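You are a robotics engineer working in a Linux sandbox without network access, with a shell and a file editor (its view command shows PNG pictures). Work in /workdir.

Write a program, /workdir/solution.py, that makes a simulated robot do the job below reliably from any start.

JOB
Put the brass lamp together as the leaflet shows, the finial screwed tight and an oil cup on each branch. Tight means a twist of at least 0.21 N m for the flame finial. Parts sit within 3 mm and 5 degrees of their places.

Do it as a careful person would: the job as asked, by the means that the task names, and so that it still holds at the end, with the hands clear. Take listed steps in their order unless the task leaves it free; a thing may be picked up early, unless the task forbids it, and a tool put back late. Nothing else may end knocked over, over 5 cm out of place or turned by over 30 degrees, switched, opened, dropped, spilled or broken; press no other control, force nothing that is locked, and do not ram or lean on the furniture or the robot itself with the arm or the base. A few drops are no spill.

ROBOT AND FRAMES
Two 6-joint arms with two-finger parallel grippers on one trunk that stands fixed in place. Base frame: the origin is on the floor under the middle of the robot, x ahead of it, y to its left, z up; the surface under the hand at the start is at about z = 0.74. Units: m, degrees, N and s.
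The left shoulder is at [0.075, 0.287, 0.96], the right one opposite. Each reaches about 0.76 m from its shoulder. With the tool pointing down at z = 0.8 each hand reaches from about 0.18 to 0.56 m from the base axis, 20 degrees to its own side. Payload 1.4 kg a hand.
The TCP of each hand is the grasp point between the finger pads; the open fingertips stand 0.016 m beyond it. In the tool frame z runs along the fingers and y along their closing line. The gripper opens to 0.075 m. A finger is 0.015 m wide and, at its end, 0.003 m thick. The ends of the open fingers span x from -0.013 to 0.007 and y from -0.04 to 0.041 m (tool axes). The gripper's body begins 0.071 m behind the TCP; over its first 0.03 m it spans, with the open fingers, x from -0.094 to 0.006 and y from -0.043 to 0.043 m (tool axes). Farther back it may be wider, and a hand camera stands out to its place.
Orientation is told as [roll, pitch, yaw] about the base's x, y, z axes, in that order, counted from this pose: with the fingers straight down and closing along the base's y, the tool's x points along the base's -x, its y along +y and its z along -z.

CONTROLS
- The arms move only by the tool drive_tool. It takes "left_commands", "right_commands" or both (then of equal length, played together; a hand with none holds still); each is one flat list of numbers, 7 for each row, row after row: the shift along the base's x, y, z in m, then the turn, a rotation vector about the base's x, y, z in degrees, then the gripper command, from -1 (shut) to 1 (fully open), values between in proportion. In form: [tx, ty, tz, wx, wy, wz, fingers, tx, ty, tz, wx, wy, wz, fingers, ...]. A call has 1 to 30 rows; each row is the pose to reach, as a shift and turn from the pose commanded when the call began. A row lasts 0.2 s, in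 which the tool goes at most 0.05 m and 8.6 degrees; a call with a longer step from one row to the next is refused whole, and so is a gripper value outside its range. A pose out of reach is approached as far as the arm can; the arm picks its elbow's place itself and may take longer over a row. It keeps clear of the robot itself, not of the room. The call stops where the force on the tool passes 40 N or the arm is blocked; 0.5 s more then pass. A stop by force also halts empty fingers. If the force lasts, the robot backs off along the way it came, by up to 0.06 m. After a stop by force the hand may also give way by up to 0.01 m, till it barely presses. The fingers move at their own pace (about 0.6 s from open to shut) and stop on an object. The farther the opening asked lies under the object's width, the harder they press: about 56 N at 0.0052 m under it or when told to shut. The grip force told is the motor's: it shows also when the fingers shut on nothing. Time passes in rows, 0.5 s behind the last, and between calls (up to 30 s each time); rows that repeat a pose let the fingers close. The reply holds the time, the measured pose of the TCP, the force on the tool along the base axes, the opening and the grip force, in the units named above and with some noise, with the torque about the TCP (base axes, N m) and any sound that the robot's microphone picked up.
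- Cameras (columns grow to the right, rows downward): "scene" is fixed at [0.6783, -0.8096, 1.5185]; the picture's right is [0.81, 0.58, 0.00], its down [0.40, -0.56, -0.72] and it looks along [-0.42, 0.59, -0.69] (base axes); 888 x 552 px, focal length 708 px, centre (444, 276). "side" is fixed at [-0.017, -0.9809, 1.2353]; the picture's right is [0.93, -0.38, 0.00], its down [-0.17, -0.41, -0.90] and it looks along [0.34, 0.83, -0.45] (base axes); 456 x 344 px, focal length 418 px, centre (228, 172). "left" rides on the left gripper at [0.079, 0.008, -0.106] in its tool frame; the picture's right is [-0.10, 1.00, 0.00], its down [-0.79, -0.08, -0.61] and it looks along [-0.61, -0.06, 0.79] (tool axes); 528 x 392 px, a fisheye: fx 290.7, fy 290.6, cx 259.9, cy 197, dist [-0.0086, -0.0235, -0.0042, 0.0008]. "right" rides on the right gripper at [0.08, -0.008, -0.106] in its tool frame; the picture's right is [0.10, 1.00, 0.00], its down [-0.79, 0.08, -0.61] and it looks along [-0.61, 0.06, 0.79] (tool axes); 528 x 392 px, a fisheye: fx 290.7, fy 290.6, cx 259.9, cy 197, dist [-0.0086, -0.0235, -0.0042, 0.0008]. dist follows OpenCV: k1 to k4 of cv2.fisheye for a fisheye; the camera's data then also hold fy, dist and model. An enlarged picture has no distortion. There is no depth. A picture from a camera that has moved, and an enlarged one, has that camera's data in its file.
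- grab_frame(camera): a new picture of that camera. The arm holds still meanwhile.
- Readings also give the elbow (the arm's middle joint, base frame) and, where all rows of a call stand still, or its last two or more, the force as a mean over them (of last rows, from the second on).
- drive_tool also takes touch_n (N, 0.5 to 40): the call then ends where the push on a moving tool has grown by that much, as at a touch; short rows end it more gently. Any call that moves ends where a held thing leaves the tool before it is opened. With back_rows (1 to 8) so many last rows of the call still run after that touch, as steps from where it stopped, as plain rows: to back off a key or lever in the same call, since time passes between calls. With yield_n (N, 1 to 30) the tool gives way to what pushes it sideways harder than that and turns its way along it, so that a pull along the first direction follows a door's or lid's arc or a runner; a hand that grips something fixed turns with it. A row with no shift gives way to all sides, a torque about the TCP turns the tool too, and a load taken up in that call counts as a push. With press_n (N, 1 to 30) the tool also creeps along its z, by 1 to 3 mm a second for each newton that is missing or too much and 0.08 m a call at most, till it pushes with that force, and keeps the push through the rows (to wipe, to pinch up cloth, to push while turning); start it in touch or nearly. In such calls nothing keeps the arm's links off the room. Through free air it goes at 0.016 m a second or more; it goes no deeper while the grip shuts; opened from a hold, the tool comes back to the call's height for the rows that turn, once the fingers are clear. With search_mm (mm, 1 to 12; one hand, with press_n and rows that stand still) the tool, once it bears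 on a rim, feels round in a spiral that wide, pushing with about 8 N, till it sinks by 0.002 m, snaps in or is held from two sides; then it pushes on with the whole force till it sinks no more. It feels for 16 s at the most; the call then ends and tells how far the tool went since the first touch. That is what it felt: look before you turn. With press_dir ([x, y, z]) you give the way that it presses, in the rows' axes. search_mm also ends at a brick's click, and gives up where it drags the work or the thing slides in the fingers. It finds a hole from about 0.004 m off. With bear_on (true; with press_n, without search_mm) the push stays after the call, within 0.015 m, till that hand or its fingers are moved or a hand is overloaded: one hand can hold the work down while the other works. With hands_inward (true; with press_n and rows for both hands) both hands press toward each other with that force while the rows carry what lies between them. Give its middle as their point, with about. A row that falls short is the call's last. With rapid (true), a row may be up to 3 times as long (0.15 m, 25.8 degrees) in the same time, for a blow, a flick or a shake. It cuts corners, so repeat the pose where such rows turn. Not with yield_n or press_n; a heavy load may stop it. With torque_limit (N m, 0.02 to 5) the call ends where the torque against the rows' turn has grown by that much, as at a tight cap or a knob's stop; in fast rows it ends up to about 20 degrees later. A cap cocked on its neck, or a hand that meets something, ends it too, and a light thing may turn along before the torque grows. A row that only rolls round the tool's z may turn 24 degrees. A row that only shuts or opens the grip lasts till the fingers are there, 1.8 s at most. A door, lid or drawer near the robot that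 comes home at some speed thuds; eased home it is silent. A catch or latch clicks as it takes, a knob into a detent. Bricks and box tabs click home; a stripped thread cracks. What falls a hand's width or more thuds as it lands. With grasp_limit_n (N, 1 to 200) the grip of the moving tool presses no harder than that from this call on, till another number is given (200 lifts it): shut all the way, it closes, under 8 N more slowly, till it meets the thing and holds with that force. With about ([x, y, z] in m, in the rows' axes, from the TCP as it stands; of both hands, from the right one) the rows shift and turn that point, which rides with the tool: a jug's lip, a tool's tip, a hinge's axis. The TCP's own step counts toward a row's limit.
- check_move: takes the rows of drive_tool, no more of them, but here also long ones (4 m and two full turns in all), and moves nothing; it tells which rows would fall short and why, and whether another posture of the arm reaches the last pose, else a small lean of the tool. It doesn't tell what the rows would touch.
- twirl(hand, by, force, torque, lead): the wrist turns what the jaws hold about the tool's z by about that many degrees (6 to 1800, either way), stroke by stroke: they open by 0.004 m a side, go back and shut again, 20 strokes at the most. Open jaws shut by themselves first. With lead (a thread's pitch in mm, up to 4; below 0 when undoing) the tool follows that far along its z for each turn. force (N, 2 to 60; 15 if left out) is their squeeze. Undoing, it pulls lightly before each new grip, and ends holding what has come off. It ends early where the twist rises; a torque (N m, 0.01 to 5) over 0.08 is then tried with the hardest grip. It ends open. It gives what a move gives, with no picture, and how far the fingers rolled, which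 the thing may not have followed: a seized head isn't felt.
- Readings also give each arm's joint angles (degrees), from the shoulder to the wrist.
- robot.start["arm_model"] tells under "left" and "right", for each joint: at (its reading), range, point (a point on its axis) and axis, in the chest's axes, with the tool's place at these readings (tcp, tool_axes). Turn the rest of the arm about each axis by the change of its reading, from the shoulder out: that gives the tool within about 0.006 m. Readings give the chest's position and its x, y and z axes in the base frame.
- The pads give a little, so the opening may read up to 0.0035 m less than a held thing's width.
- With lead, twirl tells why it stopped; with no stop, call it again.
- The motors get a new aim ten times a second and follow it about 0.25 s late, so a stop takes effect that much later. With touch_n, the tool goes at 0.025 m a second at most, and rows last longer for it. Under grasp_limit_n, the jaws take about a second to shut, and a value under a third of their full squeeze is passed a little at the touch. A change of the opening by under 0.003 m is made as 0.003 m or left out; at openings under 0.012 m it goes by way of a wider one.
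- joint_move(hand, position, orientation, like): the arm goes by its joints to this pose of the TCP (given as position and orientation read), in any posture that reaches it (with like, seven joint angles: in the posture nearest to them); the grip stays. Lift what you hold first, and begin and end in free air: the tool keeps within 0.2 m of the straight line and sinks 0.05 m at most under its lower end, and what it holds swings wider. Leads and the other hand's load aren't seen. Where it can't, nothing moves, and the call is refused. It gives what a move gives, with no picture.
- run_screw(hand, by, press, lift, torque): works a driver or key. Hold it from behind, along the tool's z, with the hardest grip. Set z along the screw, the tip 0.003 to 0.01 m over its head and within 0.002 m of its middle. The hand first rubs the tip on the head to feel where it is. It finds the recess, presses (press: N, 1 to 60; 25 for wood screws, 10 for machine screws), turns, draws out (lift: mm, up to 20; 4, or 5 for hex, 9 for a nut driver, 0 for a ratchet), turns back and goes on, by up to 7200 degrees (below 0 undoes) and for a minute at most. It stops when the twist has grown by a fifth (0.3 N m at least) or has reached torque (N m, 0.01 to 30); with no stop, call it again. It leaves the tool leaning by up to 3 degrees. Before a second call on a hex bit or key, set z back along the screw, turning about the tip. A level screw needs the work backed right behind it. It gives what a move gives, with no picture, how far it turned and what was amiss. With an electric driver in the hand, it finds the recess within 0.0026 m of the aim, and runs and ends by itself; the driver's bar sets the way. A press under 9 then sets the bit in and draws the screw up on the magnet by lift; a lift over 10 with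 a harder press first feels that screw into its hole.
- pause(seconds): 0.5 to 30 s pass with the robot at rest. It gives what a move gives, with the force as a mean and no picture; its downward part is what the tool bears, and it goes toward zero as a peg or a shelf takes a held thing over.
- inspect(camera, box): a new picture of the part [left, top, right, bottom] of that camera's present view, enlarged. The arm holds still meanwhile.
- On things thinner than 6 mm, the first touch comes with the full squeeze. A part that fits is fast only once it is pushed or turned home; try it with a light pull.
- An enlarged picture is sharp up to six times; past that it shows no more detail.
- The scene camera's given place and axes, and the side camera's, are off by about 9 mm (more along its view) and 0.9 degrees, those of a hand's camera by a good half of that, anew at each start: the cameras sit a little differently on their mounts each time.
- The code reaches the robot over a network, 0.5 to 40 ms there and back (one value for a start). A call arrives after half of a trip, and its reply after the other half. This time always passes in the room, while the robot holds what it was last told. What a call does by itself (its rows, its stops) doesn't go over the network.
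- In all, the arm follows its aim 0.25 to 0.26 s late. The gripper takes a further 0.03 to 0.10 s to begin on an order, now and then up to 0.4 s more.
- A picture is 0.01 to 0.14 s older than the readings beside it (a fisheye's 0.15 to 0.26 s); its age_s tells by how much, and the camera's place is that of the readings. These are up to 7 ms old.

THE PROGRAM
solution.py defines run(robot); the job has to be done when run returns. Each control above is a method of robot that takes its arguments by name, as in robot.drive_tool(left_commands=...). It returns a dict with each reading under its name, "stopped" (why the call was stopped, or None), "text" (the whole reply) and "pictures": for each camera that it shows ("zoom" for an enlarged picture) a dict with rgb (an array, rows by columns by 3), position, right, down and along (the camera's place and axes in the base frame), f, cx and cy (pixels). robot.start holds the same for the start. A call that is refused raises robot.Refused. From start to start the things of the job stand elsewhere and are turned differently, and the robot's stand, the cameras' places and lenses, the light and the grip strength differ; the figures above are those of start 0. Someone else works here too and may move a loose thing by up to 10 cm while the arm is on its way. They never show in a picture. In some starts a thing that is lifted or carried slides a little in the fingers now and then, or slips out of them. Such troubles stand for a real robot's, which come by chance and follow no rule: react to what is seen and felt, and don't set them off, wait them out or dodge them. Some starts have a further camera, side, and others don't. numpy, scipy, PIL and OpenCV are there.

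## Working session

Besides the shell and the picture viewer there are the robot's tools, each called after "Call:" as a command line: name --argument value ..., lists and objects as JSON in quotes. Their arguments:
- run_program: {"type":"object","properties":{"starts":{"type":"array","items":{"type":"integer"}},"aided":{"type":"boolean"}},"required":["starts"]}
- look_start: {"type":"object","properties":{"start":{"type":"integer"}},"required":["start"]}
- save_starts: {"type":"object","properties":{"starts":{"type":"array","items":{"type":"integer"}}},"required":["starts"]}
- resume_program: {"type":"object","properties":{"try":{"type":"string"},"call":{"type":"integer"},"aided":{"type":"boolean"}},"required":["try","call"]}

Start 0 reads:
t: 0.0
left_position: [0.2618, 0.0821, 1.0125]
left_orientation: [0.3, -0.2, 0.0]
left_contact_force: [-0.3, -0.5, -0.3]
left_ft_torque: [-0.03, 0.01, 0.01]
left_grip_width: 0.075
left_finger_force: 0.1
left_joint angles: [41.7, 12.9, 0.0, 82.7, 84.5, 90.3, 41.7]
left_elbow: [0.119, 0.2469, 1.2171]
right_position: [0.3268, -0.2207, 0.9648]
right_orientation: [0.3, 0.2, 0.0]
right_contact_force: [0.8, 0.2, 0.5]
right_ft_torque: [-0.01, 0.0, 0.01]
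right_grip_width: 0.075
right_finger_force: 0.0
right_joint angles: [14.1, 10.8, 0.0, 96.3, 73.0, 89.7, 14.1]
right_elbow: [0.1271, -0.2829, 1.2191]
chest position: [-0.0001, -0.0, 0.96]
chest axes: [[1.0, 0.0, 0.0], [0.0, 1.0, 0.0], [0.0, 0.0, 1.0]]
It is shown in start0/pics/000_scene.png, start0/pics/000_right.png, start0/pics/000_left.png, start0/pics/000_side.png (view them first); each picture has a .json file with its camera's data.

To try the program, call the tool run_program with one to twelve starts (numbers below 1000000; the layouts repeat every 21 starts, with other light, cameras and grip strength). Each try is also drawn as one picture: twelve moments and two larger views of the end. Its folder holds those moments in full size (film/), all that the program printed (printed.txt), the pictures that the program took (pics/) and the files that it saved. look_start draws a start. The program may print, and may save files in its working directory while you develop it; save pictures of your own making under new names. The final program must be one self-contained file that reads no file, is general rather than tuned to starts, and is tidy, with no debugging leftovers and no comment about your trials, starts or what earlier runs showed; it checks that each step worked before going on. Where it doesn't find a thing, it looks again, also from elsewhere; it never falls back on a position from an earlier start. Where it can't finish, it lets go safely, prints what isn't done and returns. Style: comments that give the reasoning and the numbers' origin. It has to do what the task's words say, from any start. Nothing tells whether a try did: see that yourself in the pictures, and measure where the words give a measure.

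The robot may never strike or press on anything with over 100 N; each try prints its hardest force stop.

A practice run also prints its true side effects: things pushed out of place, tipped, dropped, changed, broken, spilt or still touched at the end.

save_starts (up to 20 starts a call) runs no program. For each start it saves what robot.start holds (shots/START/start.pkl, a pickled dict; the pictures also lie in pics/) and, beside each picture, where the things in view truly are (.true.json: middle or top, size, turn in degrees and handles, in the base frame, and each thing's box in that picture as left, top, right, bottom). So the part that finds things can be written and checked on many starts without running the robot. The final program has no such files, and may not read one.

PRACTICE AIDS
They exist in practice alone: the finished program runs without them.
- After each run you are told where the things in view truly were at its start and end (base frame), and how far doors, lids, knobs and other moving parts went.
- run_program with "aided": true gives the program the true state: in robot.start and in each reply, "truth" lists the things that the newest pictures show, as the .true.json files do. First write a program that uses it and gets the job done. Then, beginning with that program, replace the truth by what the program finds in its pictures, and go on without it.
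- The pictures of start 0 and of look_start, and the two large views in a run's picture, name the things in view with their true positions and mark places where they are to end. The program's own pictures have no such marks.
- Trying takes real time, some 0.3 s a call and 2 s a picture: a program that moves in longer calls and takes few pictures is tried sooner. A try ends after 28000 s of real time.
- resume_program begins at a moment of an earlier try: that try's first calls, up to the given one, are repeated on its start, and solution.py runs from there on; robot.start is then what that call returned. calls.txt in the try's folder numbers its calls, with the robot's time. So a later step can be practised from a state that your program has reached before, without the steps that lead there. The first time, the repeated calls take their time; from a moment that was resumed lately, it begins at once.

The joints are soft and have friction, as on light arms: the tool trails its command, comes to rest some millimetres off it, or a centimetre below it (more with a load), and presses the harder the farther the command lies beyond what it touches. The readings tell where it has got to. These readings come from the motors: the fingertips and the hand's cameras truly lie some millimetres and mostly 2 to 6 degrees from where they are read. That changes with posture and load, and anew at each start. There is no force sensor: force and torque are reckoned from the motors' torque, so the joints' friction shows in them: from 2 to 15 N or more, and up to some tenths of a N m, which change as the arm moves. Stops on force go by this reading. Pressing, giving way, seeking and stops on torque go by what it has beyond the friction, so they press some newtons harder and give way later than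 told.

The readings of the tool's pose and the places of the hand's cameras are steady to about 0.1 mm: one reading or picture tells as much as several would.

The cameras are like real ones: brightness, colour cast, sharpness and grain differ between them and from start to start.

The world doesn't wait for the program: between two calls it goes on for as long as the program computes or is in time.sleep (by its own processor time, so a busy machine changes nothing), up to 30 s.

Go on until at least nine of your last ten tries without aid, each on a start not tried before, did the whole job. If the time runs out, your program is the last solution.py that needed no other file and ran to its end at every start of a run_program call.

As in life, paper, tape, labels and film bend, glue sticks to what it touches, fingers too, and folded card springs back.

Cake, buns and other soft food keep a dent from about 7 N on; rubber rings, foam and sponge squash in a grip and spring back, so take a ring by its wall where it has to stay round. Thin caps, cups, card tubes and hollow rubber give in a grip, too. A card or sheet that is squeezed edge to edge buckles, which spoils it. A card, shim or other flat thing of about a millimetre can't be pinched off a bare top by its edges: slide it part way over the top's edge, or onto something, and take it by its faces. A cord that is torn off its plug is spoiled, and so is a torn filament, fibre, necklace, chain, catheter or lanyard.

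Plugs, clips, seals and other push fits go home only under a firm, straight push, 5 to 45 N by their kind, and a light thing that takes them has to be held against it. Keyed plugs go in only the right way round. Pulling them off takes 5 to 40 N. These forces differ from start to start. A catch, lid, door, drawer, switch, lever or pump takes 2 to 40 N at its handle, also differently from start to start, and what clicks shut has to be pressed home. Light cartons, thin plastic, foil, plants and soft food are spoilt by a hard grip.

```bash
cd /workdir; ls -laR . | head -50; cat start0/pics/*.json; nproc; free -g; python3 -c "import cv2, scipy, numpy; print(cv2.__version__, scipy.__version__, numpy.__version__)"; python3 --version
```

```text
.:
total 16
drwxr-xr-x  4 agent agent 4096 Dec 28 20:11 .
drwxr-xr-x 22 root  root  4096 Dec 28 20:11 ..
drwxr-xr-x  2 agent agent 4096 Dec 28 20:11 pics
drwxr-xr-x  3 agent agent 4096 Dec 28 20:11 start0

./pics:
total 8
drwxr-xr-x 2 agent agent 4096 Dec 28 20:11 .
drwxr-xr-x 4 agent agent 4096 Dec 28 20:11 ..

./start0:
total 12
drwxr-xr-x 3 agent agent 4096 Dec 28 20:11 .
drwxr-xr-x 4 agent agent 4096 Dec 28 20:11 ..
drwxr-xr-x 2 agent agent 4096 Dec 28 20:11 pics

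./start0/pics:
total 1560
drwxr-xr-x 2 agent agent   4096 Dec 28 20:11 .
drwxr-xr-x 3 agent agent   4096 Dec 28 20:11 ..
-rw-r--r-- 1 agent agent    276 Jan  1  1970 000_left.json
-rw-r--r-- 1 agent agent 270692 Jan  1  1970 000_left.png
-rw-r--r-- 1 agent agent    276 Jan  1  1970 000_right.json
-rw-r--r-- 1 agent agent 301164 Jan  1  1970 000_right.png
-rw-r--r-- 1 agent agent    198 Jan  1  1970 000_scene.json
-rw-r--r-- 1 agent agent 740476 Jan  1  1970 000_scene.png
-rw-r--r-- 1 agent agent    197 Jan  1  1970 000_side.json
-rw-r--r-- 1 agent agent 251840 Jan  1  1970 000_side.png
{"position": [0.1824, 0.0897, 1.1186], "right": [0.0972, 0.9953, 0.0056], "down": [0.7856, -0.0802, 0.6134], "along": [0.611, -0.0552, -0.7898], "f": 290.7, "cx": 259.9, "cy": 197.0, "fy": 290.6, "dist": [-0.0086, -0.0235, -0.0042, 0.0008], "model": "fisheye", "age_s": 0.202}{"position": [0.2471, -0.2295, 1.0709], "right": [-0.097, 0.9952, 0.0057], "down": [0.7892, 0.0735, 0.6098], "along": [0.6065, 0.0637, -0.7925], "f": 290.7, "cx": 259.9, "cy": 197.0, "fy": 290.6, "dist": [-0.0086, -0.0235, -0.0042, 0.0008], "model": "fisheye", "age_s": 0.249}{"position": [0.6783, -0.8096, 1.5185], "right": [0.8146, 0.5801, 0.0], "down": [0.4019, -0.5643, -0.7212], "along": [-0.4183, 0.5874, -0.6928], "f": 708.1, "cx": 444.0, "cy": 276.0, "age_s": 0.081}{"position": [-0.017, -0.9809, 1.2353], "right": [0.9265, -0.3763, 0.0], "down": [-0.1679, -0.4134, -0.895], "along": [0.3368, 0.8292, -0.4462], "f": 418.4, "cx": 228.0, "cy": 172.0, "age_s": 0.07}2
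               total        used        free      shared  buff/cache   available
Mem:               3           0           3           0           0           3
Swap:              0           0           0
4.12.0 1.16.1 2.3.5
Python 3.13.15
```

View /workdir/start0/pics/000_scene.png

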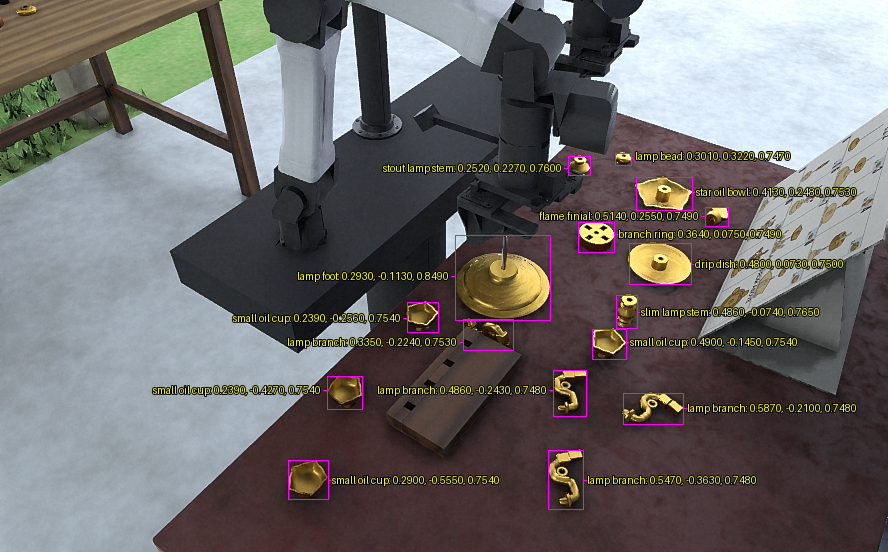

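View /workdir/start0/pics/000_right.png

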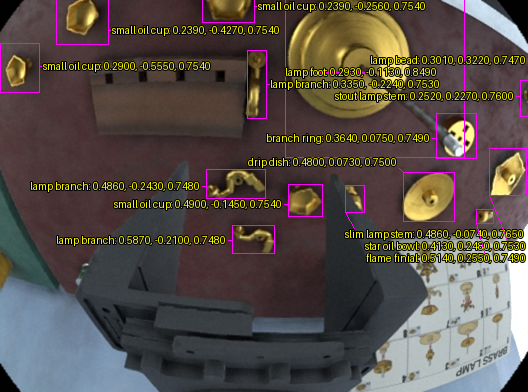

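View /workdir/start0/pics/000_left.png

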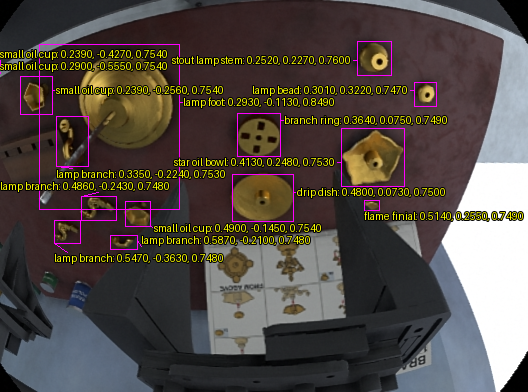

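View /workdir/start0/pics/000_side.png

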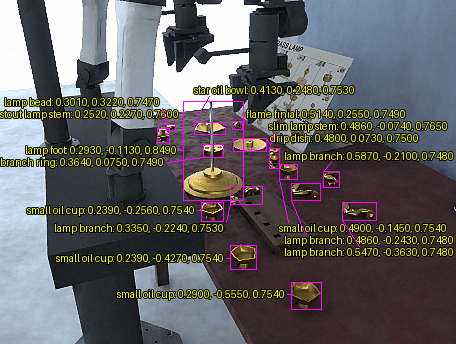

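Call:
save_starts --starts '[0,1,2,3,4,5,6,7,8,9,10,11,12,13,14,15,16,17,18,19]'

```text
shots/0: start.pkl, pics/000_scene.true.json, pics/000_right.true.json, pics/000_left.true.json, pics/000_side.true.json
shots/1: start.pkl, pics/000_scene.true.json, pics/000_right.true.json, pics/000_left.true.json, pics/000_side.true.json
shots/2: start.pkl, pics/000_scene.true.json, pics/000_right.true.json, pics/000_left.true.json, pics/000_side.true.json
shots/3: start.pkl, pics/000_scene.true.json, pics/000_right.true.json, pics/000_left.true.json, pics/000_side.true.json
shots/4: start.pkl, pics/000_scene.true.json, pics/000_right.true.json, pics/000_left.true.json, pics/000_side.true.json
shots/5: start.pkl, pics/000_scene.true.json, pics/000_right.true.json, pics/000_left.true.json, pics/000_side.true.json
shots/6: start.pkl, pics/000_scene.true.json, pics/000_right.true.json, pics/000_left.true.json, pics/000_side.true.json
shots/7: start.pkl, pics/000_scene.true.json, pics/000_right.true.json, pics/000_left.true.json, pics/000_side.true.json
shots/8: start.pkl, pics/000_scene.true.json, pics/000_right.true.json, pics/000_left.true.json, pics/000_side.true.json
shots/9: start.pkl, pics/000_scene.true.json, pics/000_right.true.json, pics/000_left.true.json, pics/000_side.true.json
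shots/10: start.pkl, pics/000_scene.true.json, pics/000_right.true.json, pics/000_left.true.json, pics/000_side.true.json
shots/11: start.pkl, pics/000_scene.true.json, pics/000_right.true.json, pics/000_left.true.json, pics/000_side.true.json
shots/12: start.pkl, pics/000_scene.true.json, pics/000_right.true.json, pics/000_left.true.json, pics/000_side.true.json
shots/13: start.pkl, pics/000_scene.true.json, pics/000_right.true.json, pics/000_left.true.json, pics/000_side.true.json
shots/14: start.pkl, pics/000_scene.true.json, pics/000_right.true.json, pics/000_left.true.json, pics/000_side.true.json
shots/15: start.pkl, pics/000_scene.true.json, pics/000_right.true.json, pics/000_left.true.json, pics/000_side.true.json
shots/16: start.pkl, pics/000_scene.true.json, pics/000_right.true.json, pics/000_left.true.json, pics/000_side.true.json
shots/17: start.pkl, pics/000_scene.true.json, pics/000_right.true.json, pics/000_left.true.json, pics/000_side.true.json
shots/18: start.pkl, pics/000_scene.true.json, pics/000_right.true.json, pics/000_left.true.json, pics/000_side.true.json
shots/19: start.pkl, pics/000_scene.true.json, pics/000_right.true.json, pics/000_left.true.json, pics/000_side.true.json
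```

```bash
cd /workdir; ls -R shots/0; cat shots/0/pics/000_scene.true.json; echo; python3 -c "
import pickle
d=pickle.load(open('shots/0/start.pkl','rb'))
for k,v in d.items():
    if k=='pictures':
        for c,p in v.items(): print(c,{a:(b if a!='rgb' else b.shape) for a,b in p.items()})
    else: print(k,v)
"
```

```text
shots/0:
pics
start.pkl

shots/0/pics:
000_left.json
000_left.png
000_left.true.json
000_right.json
000_right.png
000_right.true.json
000_scene.json
000_scene.png
000_scene.true.json
000_side.json
000_side.png
000_side.true.json
{"time_s": 0.0, "things": [{"name": "lamp foot", "centre": [0.293, -0.113, 0.849], "size": [0.15, 0.15, 0.219], "yaw": 173.0, "tilt": 0, "foot_top_z": [0.74, 0.959], "box": [455, 235, 550, 320]}, {"name": "drip dish", "centre": [0.48, 0.073, 0.75], "size": [0.102, 0.097, 0.02], "yaw": -162.0, "tilt": 0, "foot_top_z": [0.74, 0.76], "box": [629, 243, 691, 284]}, {"name": "stout lamp stem", "centre": [0.252, 0.227, 0.76], "size": [0.04, 0.035, 0.04], "yaw": -108.0, "tilt": 0, "foot_top_z": [0.74, 0.78], "box": [568, 156, 590, 175]}, {"name": "branch ring", "centre": [0.364, 0.075, 0.749], "size": [0.057, 0.057, 0.018], "yaw": 166.0, "tilt": 0, "foot_top_z": [0.74, 0.758], "box": [578, 222, 614, 252]}, {"name": "slim lamp stem", "centre": [0.486, -0.074, 0.765], "size": [0.027, 0.023, 0.05], "yaw": 49.0, "tilt": 0, "foot_top_z": [0.74, 0.79], "box": [616, 295, 637, 328]}, {"name": "star oil bowl", "centre": [0.413, 0.248, 0.753], "size": [0.097, 0.092, 0.026], "yaw": -13.0, "tilt": 0, "foot_top_z": [0.74, 0.766], "box": [636, 177, 692, 210]}, {"name": "lamp bead", "centre": [0.301, 0.322, 0.747], "size": [0.03, 0.03, 0.014], "yaw": 110.0, "tilt": 0, "foot_top_z": [0.74, 0.754], "box": [615, 153, 631, 165]}, {"name": "lamp branch",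 "centre": [0.587, -0.21, 0.748], "size": [0.076, 0.02, 0.049], "yaw": -106.0, "tilt": 90, "foot_top_z": [0.736, 0.761], "box": [623, 393, 683, 424]}, {"name": "small oil cup", "centre": [0.49, -0.145, 0.754], "size": [0.047, 0.047, 0.028], "yaw": -30.0, "tilt": 0, "foot_top_z": [0.74, 0.768], "box": [592, 329, 626, 359]}, {"name": "lamp branch", "centre": [0.486, -0.243, 0.748], "size": [0.076, 0.02, 0.049], "yaw": -54.0, "tilt": 90, "foot_top_z": [0.736, 0.761], "box": [553, 370, 586, 416]}, {"name": "small oil cup", "centre": [0.239, -0.256, 0.754], "size": [0.047, 0.047, 0.028], "yaw": 56.0, "tilt": 0, "foot_top_z": [0.74, 0.768], "box": [407, 302, 438, 332]}, {"name": "lamp branch", "centre": [0.335, -0.224, 0.753], "size": [0.076, 0.02, 0.049], "yaw": 179.0, "tilt": 21, "foot_top_z": [0.716, 0.79], "box": [463, 319, 513, 350]}, {"name": "small oil cup", "centre": [0.29, -0.555, 0.754], "size": [0.047, 0.047, 0.028], "yaw": 54.0, "tilt": 0, "foot_top_z": [0.74, 0.768], "box": [288, 460, 328, 499]}, {"name": "lamp branch", "centre": [0.547, -0.363, 0.748], "size": [0.076, 0.02, 0.049], "yaw": -45.0, "tilt": 90, "foot_top_z": [0.736, 0.761], "box": [548, 450, 583, 509]}, {"name": "small oil cup", "centre": [0.239, -0.427, 0.754], "size": [0.047, 0.047, 0.028], "yaw": -44.0, "tilt": 0, "foot_top_z": [0.74, 0.768], "box": [327, 376, 362, 409]}, {"name": "flame finial", "centre": [0.514, 0.255, 0.749], "size": [0.032, 0.026, 0.06], "yaw": 170.0, "tilt": 101, "foot_top_z": [0.727, 0.771], "box": [705, 207, 728, 226]}]}
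stopped None
text t: 0.0
left_position: [0.2618, 0.0821, 1.0125]
left_orientation: [0.3, -0.2, 0.0]
left_contact_force: [-0.3, -0.5, -0.3]
left_ft_torque: [-0.03, 0.01, 0.01]
left_grip_width: 0.075
left_finger_force: 0.1
left_joint angles: [41.7, 12.9, 0.0, 82.7, 84.5, 90.3, 41.7]
left_elbow: [0.119, 0.2469, 1.2171]
right_position: [0.3268, -0.2207, 0.9648]
right_orientation: [0.3, 0.2, 0.0]
right_contact_force: [0.8, 0.2, 0.5]
right_ft_torque: [-0.01, 0.0, 0.01]
right_grip_width: 0.075
right_finger_force: 0.0
right_joint angles: [14.1, 10.8, 0.0, 96.3, 73.0, 89.7, 14.1]
right_elbow: [0.1271, -0.2829, 1.2191]
chest position: [-0.0001, -0.0, 0.96]
chest axes: [[1.0, 0.0, 0.0], [0.0, 1.0, 0.0], [0.0, 0.0, 1.0]]
t 0.0
left_position [0.2618, 0.0821, 1.0125]
left_orientation [0.3, -0.2, 0.0]
left_contact_force [-0.3, -0.5, -0.3]
left_ft_torque [-0.03, 0.01, 0.01]
left_grip_width 0.075
left_finger_force 0.1
left_joint angles [41.7, 12.9, 0.0, 82.7, 84.5, 90.3, 41.7]
left_elbow [0.119, 0.2469, 1.2171]
right_position [0.3268, -0.2207, 0.9648]
right_orientation [0.3, 0.2, 0.0]
right_contact_force [0.8, 0.2, 0.5]
right_ft_torque [-0.01, 0.0, 0.01]
right_grip_width 0.075
right_finger_force 0.0
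right_joint angles [14.1, 10.8, 0.0, 96.3, 73.0, 89.7, 14.1]
right_elbow [0.1271, -0.2829, 1.2191]
chest position [-0.0001, -0.0, 0.96]
chest axes [[1.0, 0.0, 0.0], [0.0, 1.0, 0.0], [0.0, 0.0, 1.0]]
scene {'position': array([ 0.6783, -0.8096,  1.5185]), 'right': array([0.8146, 0.5801, 0.    ]), 'down': array([ 0.4019, -0.5643, -0.7212]), 'along': array([-0.4183,  0.5874, -0.6928]), 'f': 708.1, 'cx': 444.0, 'cy': 276.0, 'age_s': 0.081, 'rgb': (552, 888, 3)}
right {'position': array([ 0.2471, -0.2295,  1.0709]), 'right': array([-0.097 ,  0.9952,  0.0057]), 'down': array([0.7892, 0.0735, 0.6098]), 'along': array([ 0.6065,  0.0637, -0.7925]), 'f': 290.7, 'cx': 259.9, 'cy': 197.0, 'fy': 290.6, 'dist': array([-0.0086, -0.0235, -0.0042,  0.0008]), 'model': 'fisheye', 'age_s': 0.249, 'rgb': (392, 528, 3)}
left {'position': array([0.1824, 0.0897, 1.1186]), 'right': array([0.0972, 0.9953, 0.0056]), 'down': array([ 0.7856, -0.0802,  0.6134]), 'along': array([ 0.611 , -0.0552, -0.7898]), 'f': 290.7, 'cx': 259.9, 'cy': 197.0, 'fy': 290.6, 'dist': array([-0.0086, -0.0235, -0.0042,  0.0008]), 'model': 'fisheye', 'age_s': 0.202, 'rgb': (392, 528, 3)}
side {'position': array([-0.017 , -0.9809,  1.2353]), 'right': array([ 0.9265, -0.3763,  0.    ]), 'down': array([-0.1679, -0.4134, -0.895 ]), 'along': array([ 0.3368,  0.8292, -0.4462]), 'f': 418.4, 'cx': 228.0, 'cy': 172.0, 'age_s': 0.07, 'rgb': (344, 456, 3)}
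arm_model {'left': {'at': [41.72, 12.91, 0.0, 82.71, 84.45, 90.32, 41.75], 'range': [[-148.0, 173.0], [-88.0, 118.0], [0.0, 0.0], [2.0, 175.0], [-88.0, 88.0], [2.0, 178.0], [-118.0, 118.0]], 'point': [[0.06, 0.3, -0.0409], [0.0749, 0.2867, 0.0], [0.0749, 0.2867, 0.0], [0.1189, 0.2474, 0.2573], [0.3053, 0.0812, 0.293], [0.3347, 0.055, 0.219], [0.3054, 0.0815, 0.1837]], 'axis': [[0.0, 0.0, -1.0], [0.6656, 0.7464, 0.0], [0.0, 0.0, 0.0], [0.6656, 0.7464, 0.0], [0.6656, 0.7464, 0.0], [0.7464, -0.6656, -0.0012], [-0.0028, -0.005, 1.0]], 'slides': [False, False, False, False, False, False, False], 'tcp': [0.2617, 0.0821, 0.0526], 'tool_axes': [[-1.0, -0.0004, -0.0028], [-0.0004, 1.0, 0.005], [0.0028, 0.005, -1.0]]}, 'right': {'at': [14.13, 10.76, 0.0, 96.3, 73.04, 89.68, 14.13], 'range': [[-148.0, 173.0], [-88.0, 118.0], [0.0, 0.0], [2.0, 175.0], [-88.0, 88.0], [2.0, 178.0], [-118.0, 118.0]], 'point': [[0.06, -0.3, -0.0409], [0.0794, -0.2951, 0.0], [0.0794, -0.2951, 0.0], [0.1272, -0.2831, 0.2594], [0.3714, -0.2216, 0.2448], [0.4096, -0.212, 0.1708], [0.3712, -0.2215, 0.1355]], 'axis': [[0.0, 0.0, 1.0], [-0.2441, 0.9697, 0.0], [0.0, 0.0, 0.0], [-0.2441, 0.9697, 0.0], [-0.2441, 0.9697, 0.0], [-0.9697, -0.2441, 0.0017], [-0.0031, 0.005, -1.0]], 'slides': [False, False, False, False, False, False, False], 'tcp': [0.3268, -0.2208, 0.0047], 'tool_axes': [[-1.0, 0.0, 0.0031], [0.0001, 1.0, 0.005], [-0.0031, 0.005, -1.0]]}}
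```

Call:
save_starts --starts '[20,21,22,23,24,25,26,27,28,29,30,31,32,33,34,35,36,37,38,39]'

```text
shots/20: start.pkl, pics/000_scene.true.json, pics/000_right.true.json, pics/000_left.true.json, pics/000_side.true.json
shots/21: start.pkl, pics/000_scene.true.json, pics/000_right.true.json, pics/000_left.true.json, pics/000_side.true.json
shots/22: start.pkl, pics/000_scene.true.json, pics/000_right.true.json, pics/000_left.true.json, pics/000_side.true.json
shots/23: start.pkl, pics/000_scene.true.json, pics/000_right.true.json, pics/000_left.true.json, pics/000_side.true.json
shots/24: start.pkl, pics/000_scene.true.json, pics/000_right.true.json, pics/000_left.true.json, pics/000_side.true.json
shots/25: start.pkl, pics/000_scene.true.json, pics/000_right.true.json, pics/000_left.true.json, pics/000_side.true.json
shots/26: start.pkl, pics/000_scene.true.json, pics/000_right.true.json, pics/000_left.true.json, pics/000_side.true.json
shots/27: start.pkl, pics/000_scene.true.json, pics/000_right.true.json, pics/000_left.true.json, pics/000_side.true.json
shots/28: start.pkl, pics/000_scene.true.json, pics/000_right.true.json, pics/000_left.true.json, pics/000_side.true.json
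shots/29: start.pkl, pics/000_scene.true.json, pics/000_right.true.json, pics/000_left.true.json, pics/000_side.true.json
shots/30: start.pkl, pics/000_scene.true.json, pics/000_right.true.json, pics/000_left.true.json, pics/000_side.true.json
shots/31: start.pkl, pics/000_scene.true.json, pics/000_right.true.json, pics/000_left.true.json, pics/000_side.true.json
shots/32: start.pkl, pics/000_scene.true.json, pics/000_right.true.json, pics/000_left.true.json, pics/000_side.true.json
shots/33: start.pkl, pics/000_scene.true.json, pics/000_right.true.json, pics/000_left.true.json, pics/000_side.true.json
shots/34: start.pkl, pics/000_scene.true.json, pics/000_right.true.json, pics/000_left.true.json, pics/000_side.true.json
shots/35: start.pkl, pics/000_scene.true.json, pics/000_right.true.json, pics/000_left.true.json, pics/000_side.true.json
shots/36: start.pkl, pics/000_scene.true.json, pics/000_right.true.json, pics/000_left.true.json, pics/000_side.true.json
shots/37: start.pkl, pics/000_scene.true.json, pics/000_right.true.json, pics/000_left.true.json, pics/000_side.true.json
shots/38: start.pkl, pics/000_scene.true.json, pics/000_right.true.json, pics/000_left.true.json, pics/000_side.true.json
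shots/39: start.pkl, pics/000_scene.true.json, pics/000_right.true.json, pics/000_left.true.json, pics/000_side.true.json
```

```bash
cd /workdir; mkdir -p tools v; cat > tools/mont.py <<'E'
import sys, cv2, numpy as np
def mont(files, out, cols=3, scale=1.0, labels=None):
    ims=[cv2.imread(f) if isinstance(f,str) else f for f in files]
    ims=[cv2.resize(i,None,fx=scale,fy=scale,interpolation=cv2.INTER_AREA if scale<1 else cv2.INTER_CUBIC) for i in ims]
    h=max(i.shape[0] for i in ims); w=max(i.shape[1] for i in ims)
    rows=(len(ims)+cols-1)//cols
    M=np.zeros((h*rows,w*cols,3),np.uint8)
    for k,i in enumerate(ims):
        r,c=divmod(k,cols); M[r*h:r*h+i.shape[0],c*w:c*w+i.shape[1]]=i
        lab=labels[k] if labels else (files[k][-28:] if isinstance(files[k],str) else str(k))
        cv2.putText(M,lab,(c*w+3,r*h+12),0,0.4,(0,0,0),3); cv2.putText(M,lab,(c*w+3,r*h+12),0,0.4,(0,255,255),1)
    cv2.imwrite(out,M)
if __name__=='__main__':
    mont(sys.argv[4:],sys.argv[1],int(sys.argv[2]),float(sys.argv[3]))
E
python3 tools/mont.py v/a.png 3 0.75 shots/{0,1,2,3,4,5,6,7,8}/pics/000_scene.png
python3 tools/mont.py v/b.png 3 0.75 shots/{9,10,11,12,13,14,15,16,17,18,19,20}/pics/000_scene.png
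python3 - <<'E'
import json
for s in range(0,23):
    d=json.load(open(f'/workdir/shots/{s}/pics/000_scene.true.json'))
    print(s,len(d['things']))
    if s in (1,2,3,21,22):
      for t in d['things']: print('   ',t['name'],t['centre'],t['size'],t['yaw'],t['tilt'],t['foot_top_z'])
E
```

```text
0 16
1 16
    lamp foot [0.501, 0.038, 0.849] [0.15, 0.15, 0.219] 75.0 0 [0.74, 0.959]
    drip dish [0.513, 0.278, 0.75] [0.102, 0.097, 0.02] -7.0 0 [0.74, 0.76]
    stout lamp stem [0.365, 0.032, 0.76] [0.04, 0.035, 0.04] 136.0 0 [0.74, 0.78]
    branch ring [0.361, 0.117, 0.749] [0.057, 0.057, 0.018] 176.0 0 [0.74, 0.758]
    slim lamp stem [0.383, 0.296, 0.765] [0.027, 0.023, 0.05] 48.0 0 [0.74, 0.79]
    star oil bowl [0.59, 0.423, 0.753] [0.097, 0.092, 0.026] 38.0 0 [0.74, 0.766]
    lamp bead [0.444, 0.377, 0.747] [0.03, 0.03, 0.014] -165.0 0 [0.74, 0.754]
    lamp branch [0.393, 0.206, 0.748] [0.076, 0.02, 0.049] -4.0 90 [0.736, 0.761]
    small oil cup [0.708, 0.046, 0.754] [0.047, 0.047, 0.028] 167.0 0 [0.74, 0.768]
    lamp branch [0.419, -0.264, 0.748] [0.076, 0.02, 0.049] -1.0 90 [0.736, 0.761]
    small oil cup [0.648, -0.328, 0.754] [0.047, 0.047, 0.028] -159.0 0 [0.74, 0.768]
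    lamp branch [0.513, -0.171, 0.767] [0.076, 0.02, 0.049] 10.0 3 [0.74, 0.794]
    small oil cup [0.382, -0.393, 0.754] [0.047, 0.047, 0.028] 1.0 0 [0.74, 0.768]
    lamp branch [0.432, -0.183, 0.748] [0.076, 0.02, 0.049] -159.0 90 [0.736, 0.761]
    small oil cup [0.376, -0.113, 0.754] [0.047, 0.047, 0.028] -179.0 0 [0.74, 0.768]
    flame finial [0.7, -0.185, 0.749] [0.032, 0.026, 0.06] -1.0 101 [0.727, 0.771]
2 16
    lamp foot [0.45, 0.09, 0.849] [0.15, 0.15, 0.219] -90.0 0 [0.74, 0.959]
    drip dish [0.529, 0.25, 0.75] [0.102, 0.097, 0.02] 16.0 0 [0.74, 0.76]
    stout lamp stem [0.422, 0.359, 0.76] [0.04, 0.035, 0.04] -62.0 0 [0.74, 0.78]
    branch ring [0.405, 0.276, 0.749] [0.057, 0.057, 0.018] -38.0 0 [0.74, 0.758]
    slim lamp stem [0.325, 0.237, 0.765] [0.027, 0.023, 0.05] -41.0 0 [0.74, 0.79]
    star oil bowl [0.548, 0.407, 0.753] [0.097, 0.092, 0.026] -98.0 0 [0.74, 0.766]
    lamp bead [0.332, 0.382, 0.747] [0.03, 0.03, 0.014] -39.0 0 [0.74, 0.754]
    lamp branch [0.337, -0.277, 0.748] [0.076, 0.02, 0.049] 28.0 90 [0.736, 0.761]
    small oil cup [0.62, -0.257, 0.754] [0.047, 0.047, 0.028] 172.0 0 [0.74, 0.768]
    lamp branch [0.439, -0.253, 0.748] [0.076, 0.02, 0.049] -2.0 90 [0.736, 0.761]
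    small oil cup [0.583, 0.056, 0.754] [0.047, 0.047, 0.028] -63.0 0 [0.74, 0.768]
    lamp branch [0.343, 0.073, 0.748] [0.076, 0.02, 0.049] -93.0 90 [0.736, 0.761]
    small oil cup [0.336, -0.183, 0.754] [0.047, 0.047, 0.028] -86.0 0 [0.74, 0.768]
    lamp branch [0.389, -0.095, 0.748] [0.076, 0.02, 0.049] 131.0 90 [0.736, 0.761]
    small oil cup [0.727, -0.041, 0.754] [0.047, 0.047, 0.028] -44.0 0 [0.74, 0.768]
    flame finial [0.64, 0.14, 0.749] [0.032, 0.026, 0.06] 178.0 101 [0.727, 0.771]
3 16
    lamp foot [0.388, -0.106, 0.849] [0.15, 0.15, 0.219] -93.0 0 [0.74, 0.959]
    drip dish [0.544, 0.038, 0.75] [0.102, 0.097, 0.02] 101.0 0 [0.74, 0.76]
    stout lamp stem [0.269, 0.068, 0.76] [0.04, 0.035, 0.04] -4.0 0 [0.74, 0.78]
    branch ring [0.423, 0.243, 0.749] [0.057, 0.057, 0.018] -14.0 0 [0.74, 0.758]
    slim lamp stem [0.562, 0.239, 0.765] [0.027, 0.023, 0.05] -179.0 0 [0.74, 0.79]
    star oil bowl [0.378, 0.083, 0.753] [0.097, 0.092, 0.026] 62.0 0 [0.74, 0.766]
    lamp bead [0.337, 0.239, 0.747] [0.03, 0.03, 0.014] 76.0 0 [0.74, 0.754]
    lamp branch [0.537, -0.107, 0.748] [0.076, 0.02, 0.049] 19.0 90 [0.736, 0.761]
    small oil cup [0.255, -0.103, 0.754] [0.047, 0.047, 0.028] -10.0 0 [0.74, 0.768]
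    lamp branch [0.425, -0.348, 0.767] [0.076, 0.02, 0.049] 39.0 3 [0.74, 0.794]
    small oil cup [0.287, -0.303, 0.754] [0.047, 0.047, 0.028] -62.0 0 [0.74, 0.768]
    lamp branch [0.515, -0.454, 0.748] [0.076, 0.02, 0.049] 174.0 90 [0.736, 0.761]
    small oil cup [0.359, -0.522, 0.754] [0.047, 0.047, 0.028] 75.0 0 [0.74, 0.768]
    lamp branch [0.299, -0.413, 0.748] [0.076, 0.02, 0.049] -30.0 90 [0.736, 0.761]
    small oil cup [0.571, -0.264, 0.754] [0.047, 0.047, 0.028] 66.0 0 [0.74, 0.768]
    flame finial [0.311, -0.229, 0.749] [0.032, 0.026, 0.06] -97.0 101 [0.727, 0.771]
4 16
5 16
6 16
7 16
8 16
9 16
10 16
11 16
12 16
13 16
14 16
15 16
16 16
17 16
18 16
19 16
20 16
21 16
    lamp foot [0.293, -0.113, 0.849] [0.15, 0.15, 0.219] 173.0 0 [0.74, 0.959]
    drip dish [0.48, 0.073, 0.75] [0.102, 0.097, 0.02] -162.0 0 [0.74, 0.76]
    stout lamp stem [0.252, 0.227, 0.76] [0.04, 0.035, 0.04] -108.0 0 [0.74, 0.78]
    branch ring [0.364, 0.075, 0.749] [0.057, 0.057, 0.018] 166.0 0 [0.74, 0.758]
    slim lamp stem [0.486, -0.074, 0.765] [0.027, 0.023, 0.05] 49.0 0 [0.74, 0.79]
    star oil bowl [0.413, 0.248, 0.753] [0.097, 0.092, 0.026] -13.0 0 [0.74, 0.766]
    lamp bead [0.301, 0.322, 0.747] [0.03, 0.03, 0.014] 110.0 0 [0.74, 0.754]
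    lamp branch [0.587, -0.21, 0.748] [0.076, 0.02, 0.049] -106.0 90 [0.736, 0.761]
    small oil cup [0.49, -0.145, 0.754] [0.047, 0.047, 0.028] -30.0 0 [0.74, 0.768]
    lamp branch [0.486, -0.243, 0.748] [0.076, 0.02, 0.049] -54.0 90 [0.736, 0.761]
    small oil cup [0.239, -0.256, 0.754] [0.047, 0.047, 0.028] 56.0 0 [0.74, 0.768]
    lamp branch [0.335, -0.224, 0.753] [0.076, 0.02, 0.049] 179.0 21 [0.716, 0.79]
    small oil cup [0.29, -0.555, 0.754] [0.047, 0.047, 0.028] 54.0 0 [0.74, 0.768]
    lamp branch [0.547, -0.363, 0.748] [0.076, 0.02, 0.049] -45.0 90 [0.736, 0.761]
    small oil cup [0.239, -0.427, 0.754] [0.047, 0.047, 0.028] -44.0 0 [0.74, 0.768]
    flame finial [0.514, 0.255, 0.749] [0.032, 0.026, 0.06] 170.0 101 [0.727, 0.771]
22 16
    lamp foot [0.501, 0.038, 0.849] [0.15, 0.15, 0.219] 75.0 0 [0.74, 0.959]
    drip dish [0.513, 0.278, 0.75] [0.102, 0.097, 0.02] -7.0 0 [0.74, 0.76]
    stout lamp stem [0.365, 0.032, 0.76] [0.04, 0.035, 0.04] 136.0 0 [0.74, 0.78]
    branch ring [0.361, 0.117, 0.749] [0.057, 0.057, 0.018] 176.0 0 [0.74, 0.758]
    slim lamp stem [0.383, 0.296, 0.765] [0.027, 0.023, 0.05] 48.0 0 [0.74, 0.79]
    star oil bowl [0.59, 0.423, 0.753] [0.097, 0.092, 0.026] 38.0 0 [0.74, 0.766]
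    lamp bead [0.444, 0.377, 0.747] [0.03, 0.03, 0.014] -165.0 0 [0.74, 0.754]
    lamp branch [0.393, 0.206, 0.748] [0.076, 0.02, 0.049] -4.0 90 [0.736, 0.761]
    small oil cup [0.708, 0.046, 0.754] [0.047, 0.047, 0.028] 167.0 0 [0.74, 0.768]
    lamp branch [0.419, -0.264, 0.748] [0.076, 0.02, 0.049] -1.0 90 [0.736, 0.761]
    small oil cup [0.648, -0.328, 0.754] [0.047, 0.047, 0.028] -159.0 0 [0.74, 0.768]
    lamp branch [0.513, -0.171, 0.767] [0.076, 0.02, 0.049] 10.0 3 [0.74, 0.794]
    small oil cup [0.382, -0.393, 0.754] [0.047, 0.047, 0.028] 1.0 0 [0.74, 0.768]
    lamp branch [0.432, -0.183, 0.748] [0.076, 0.02, 0.049] -159.0 90 [0.736, 0.761]
    small oil cup [0.376, -0.113, 0.754] [0.047, 0.047, 0.028] -179.0 0 [0.74, 0.768]
    flame finial [0.7, -0.185, 0.749] [0.032, 0.026, 0.06] -1.0 101 [0.727, 0.771]
```

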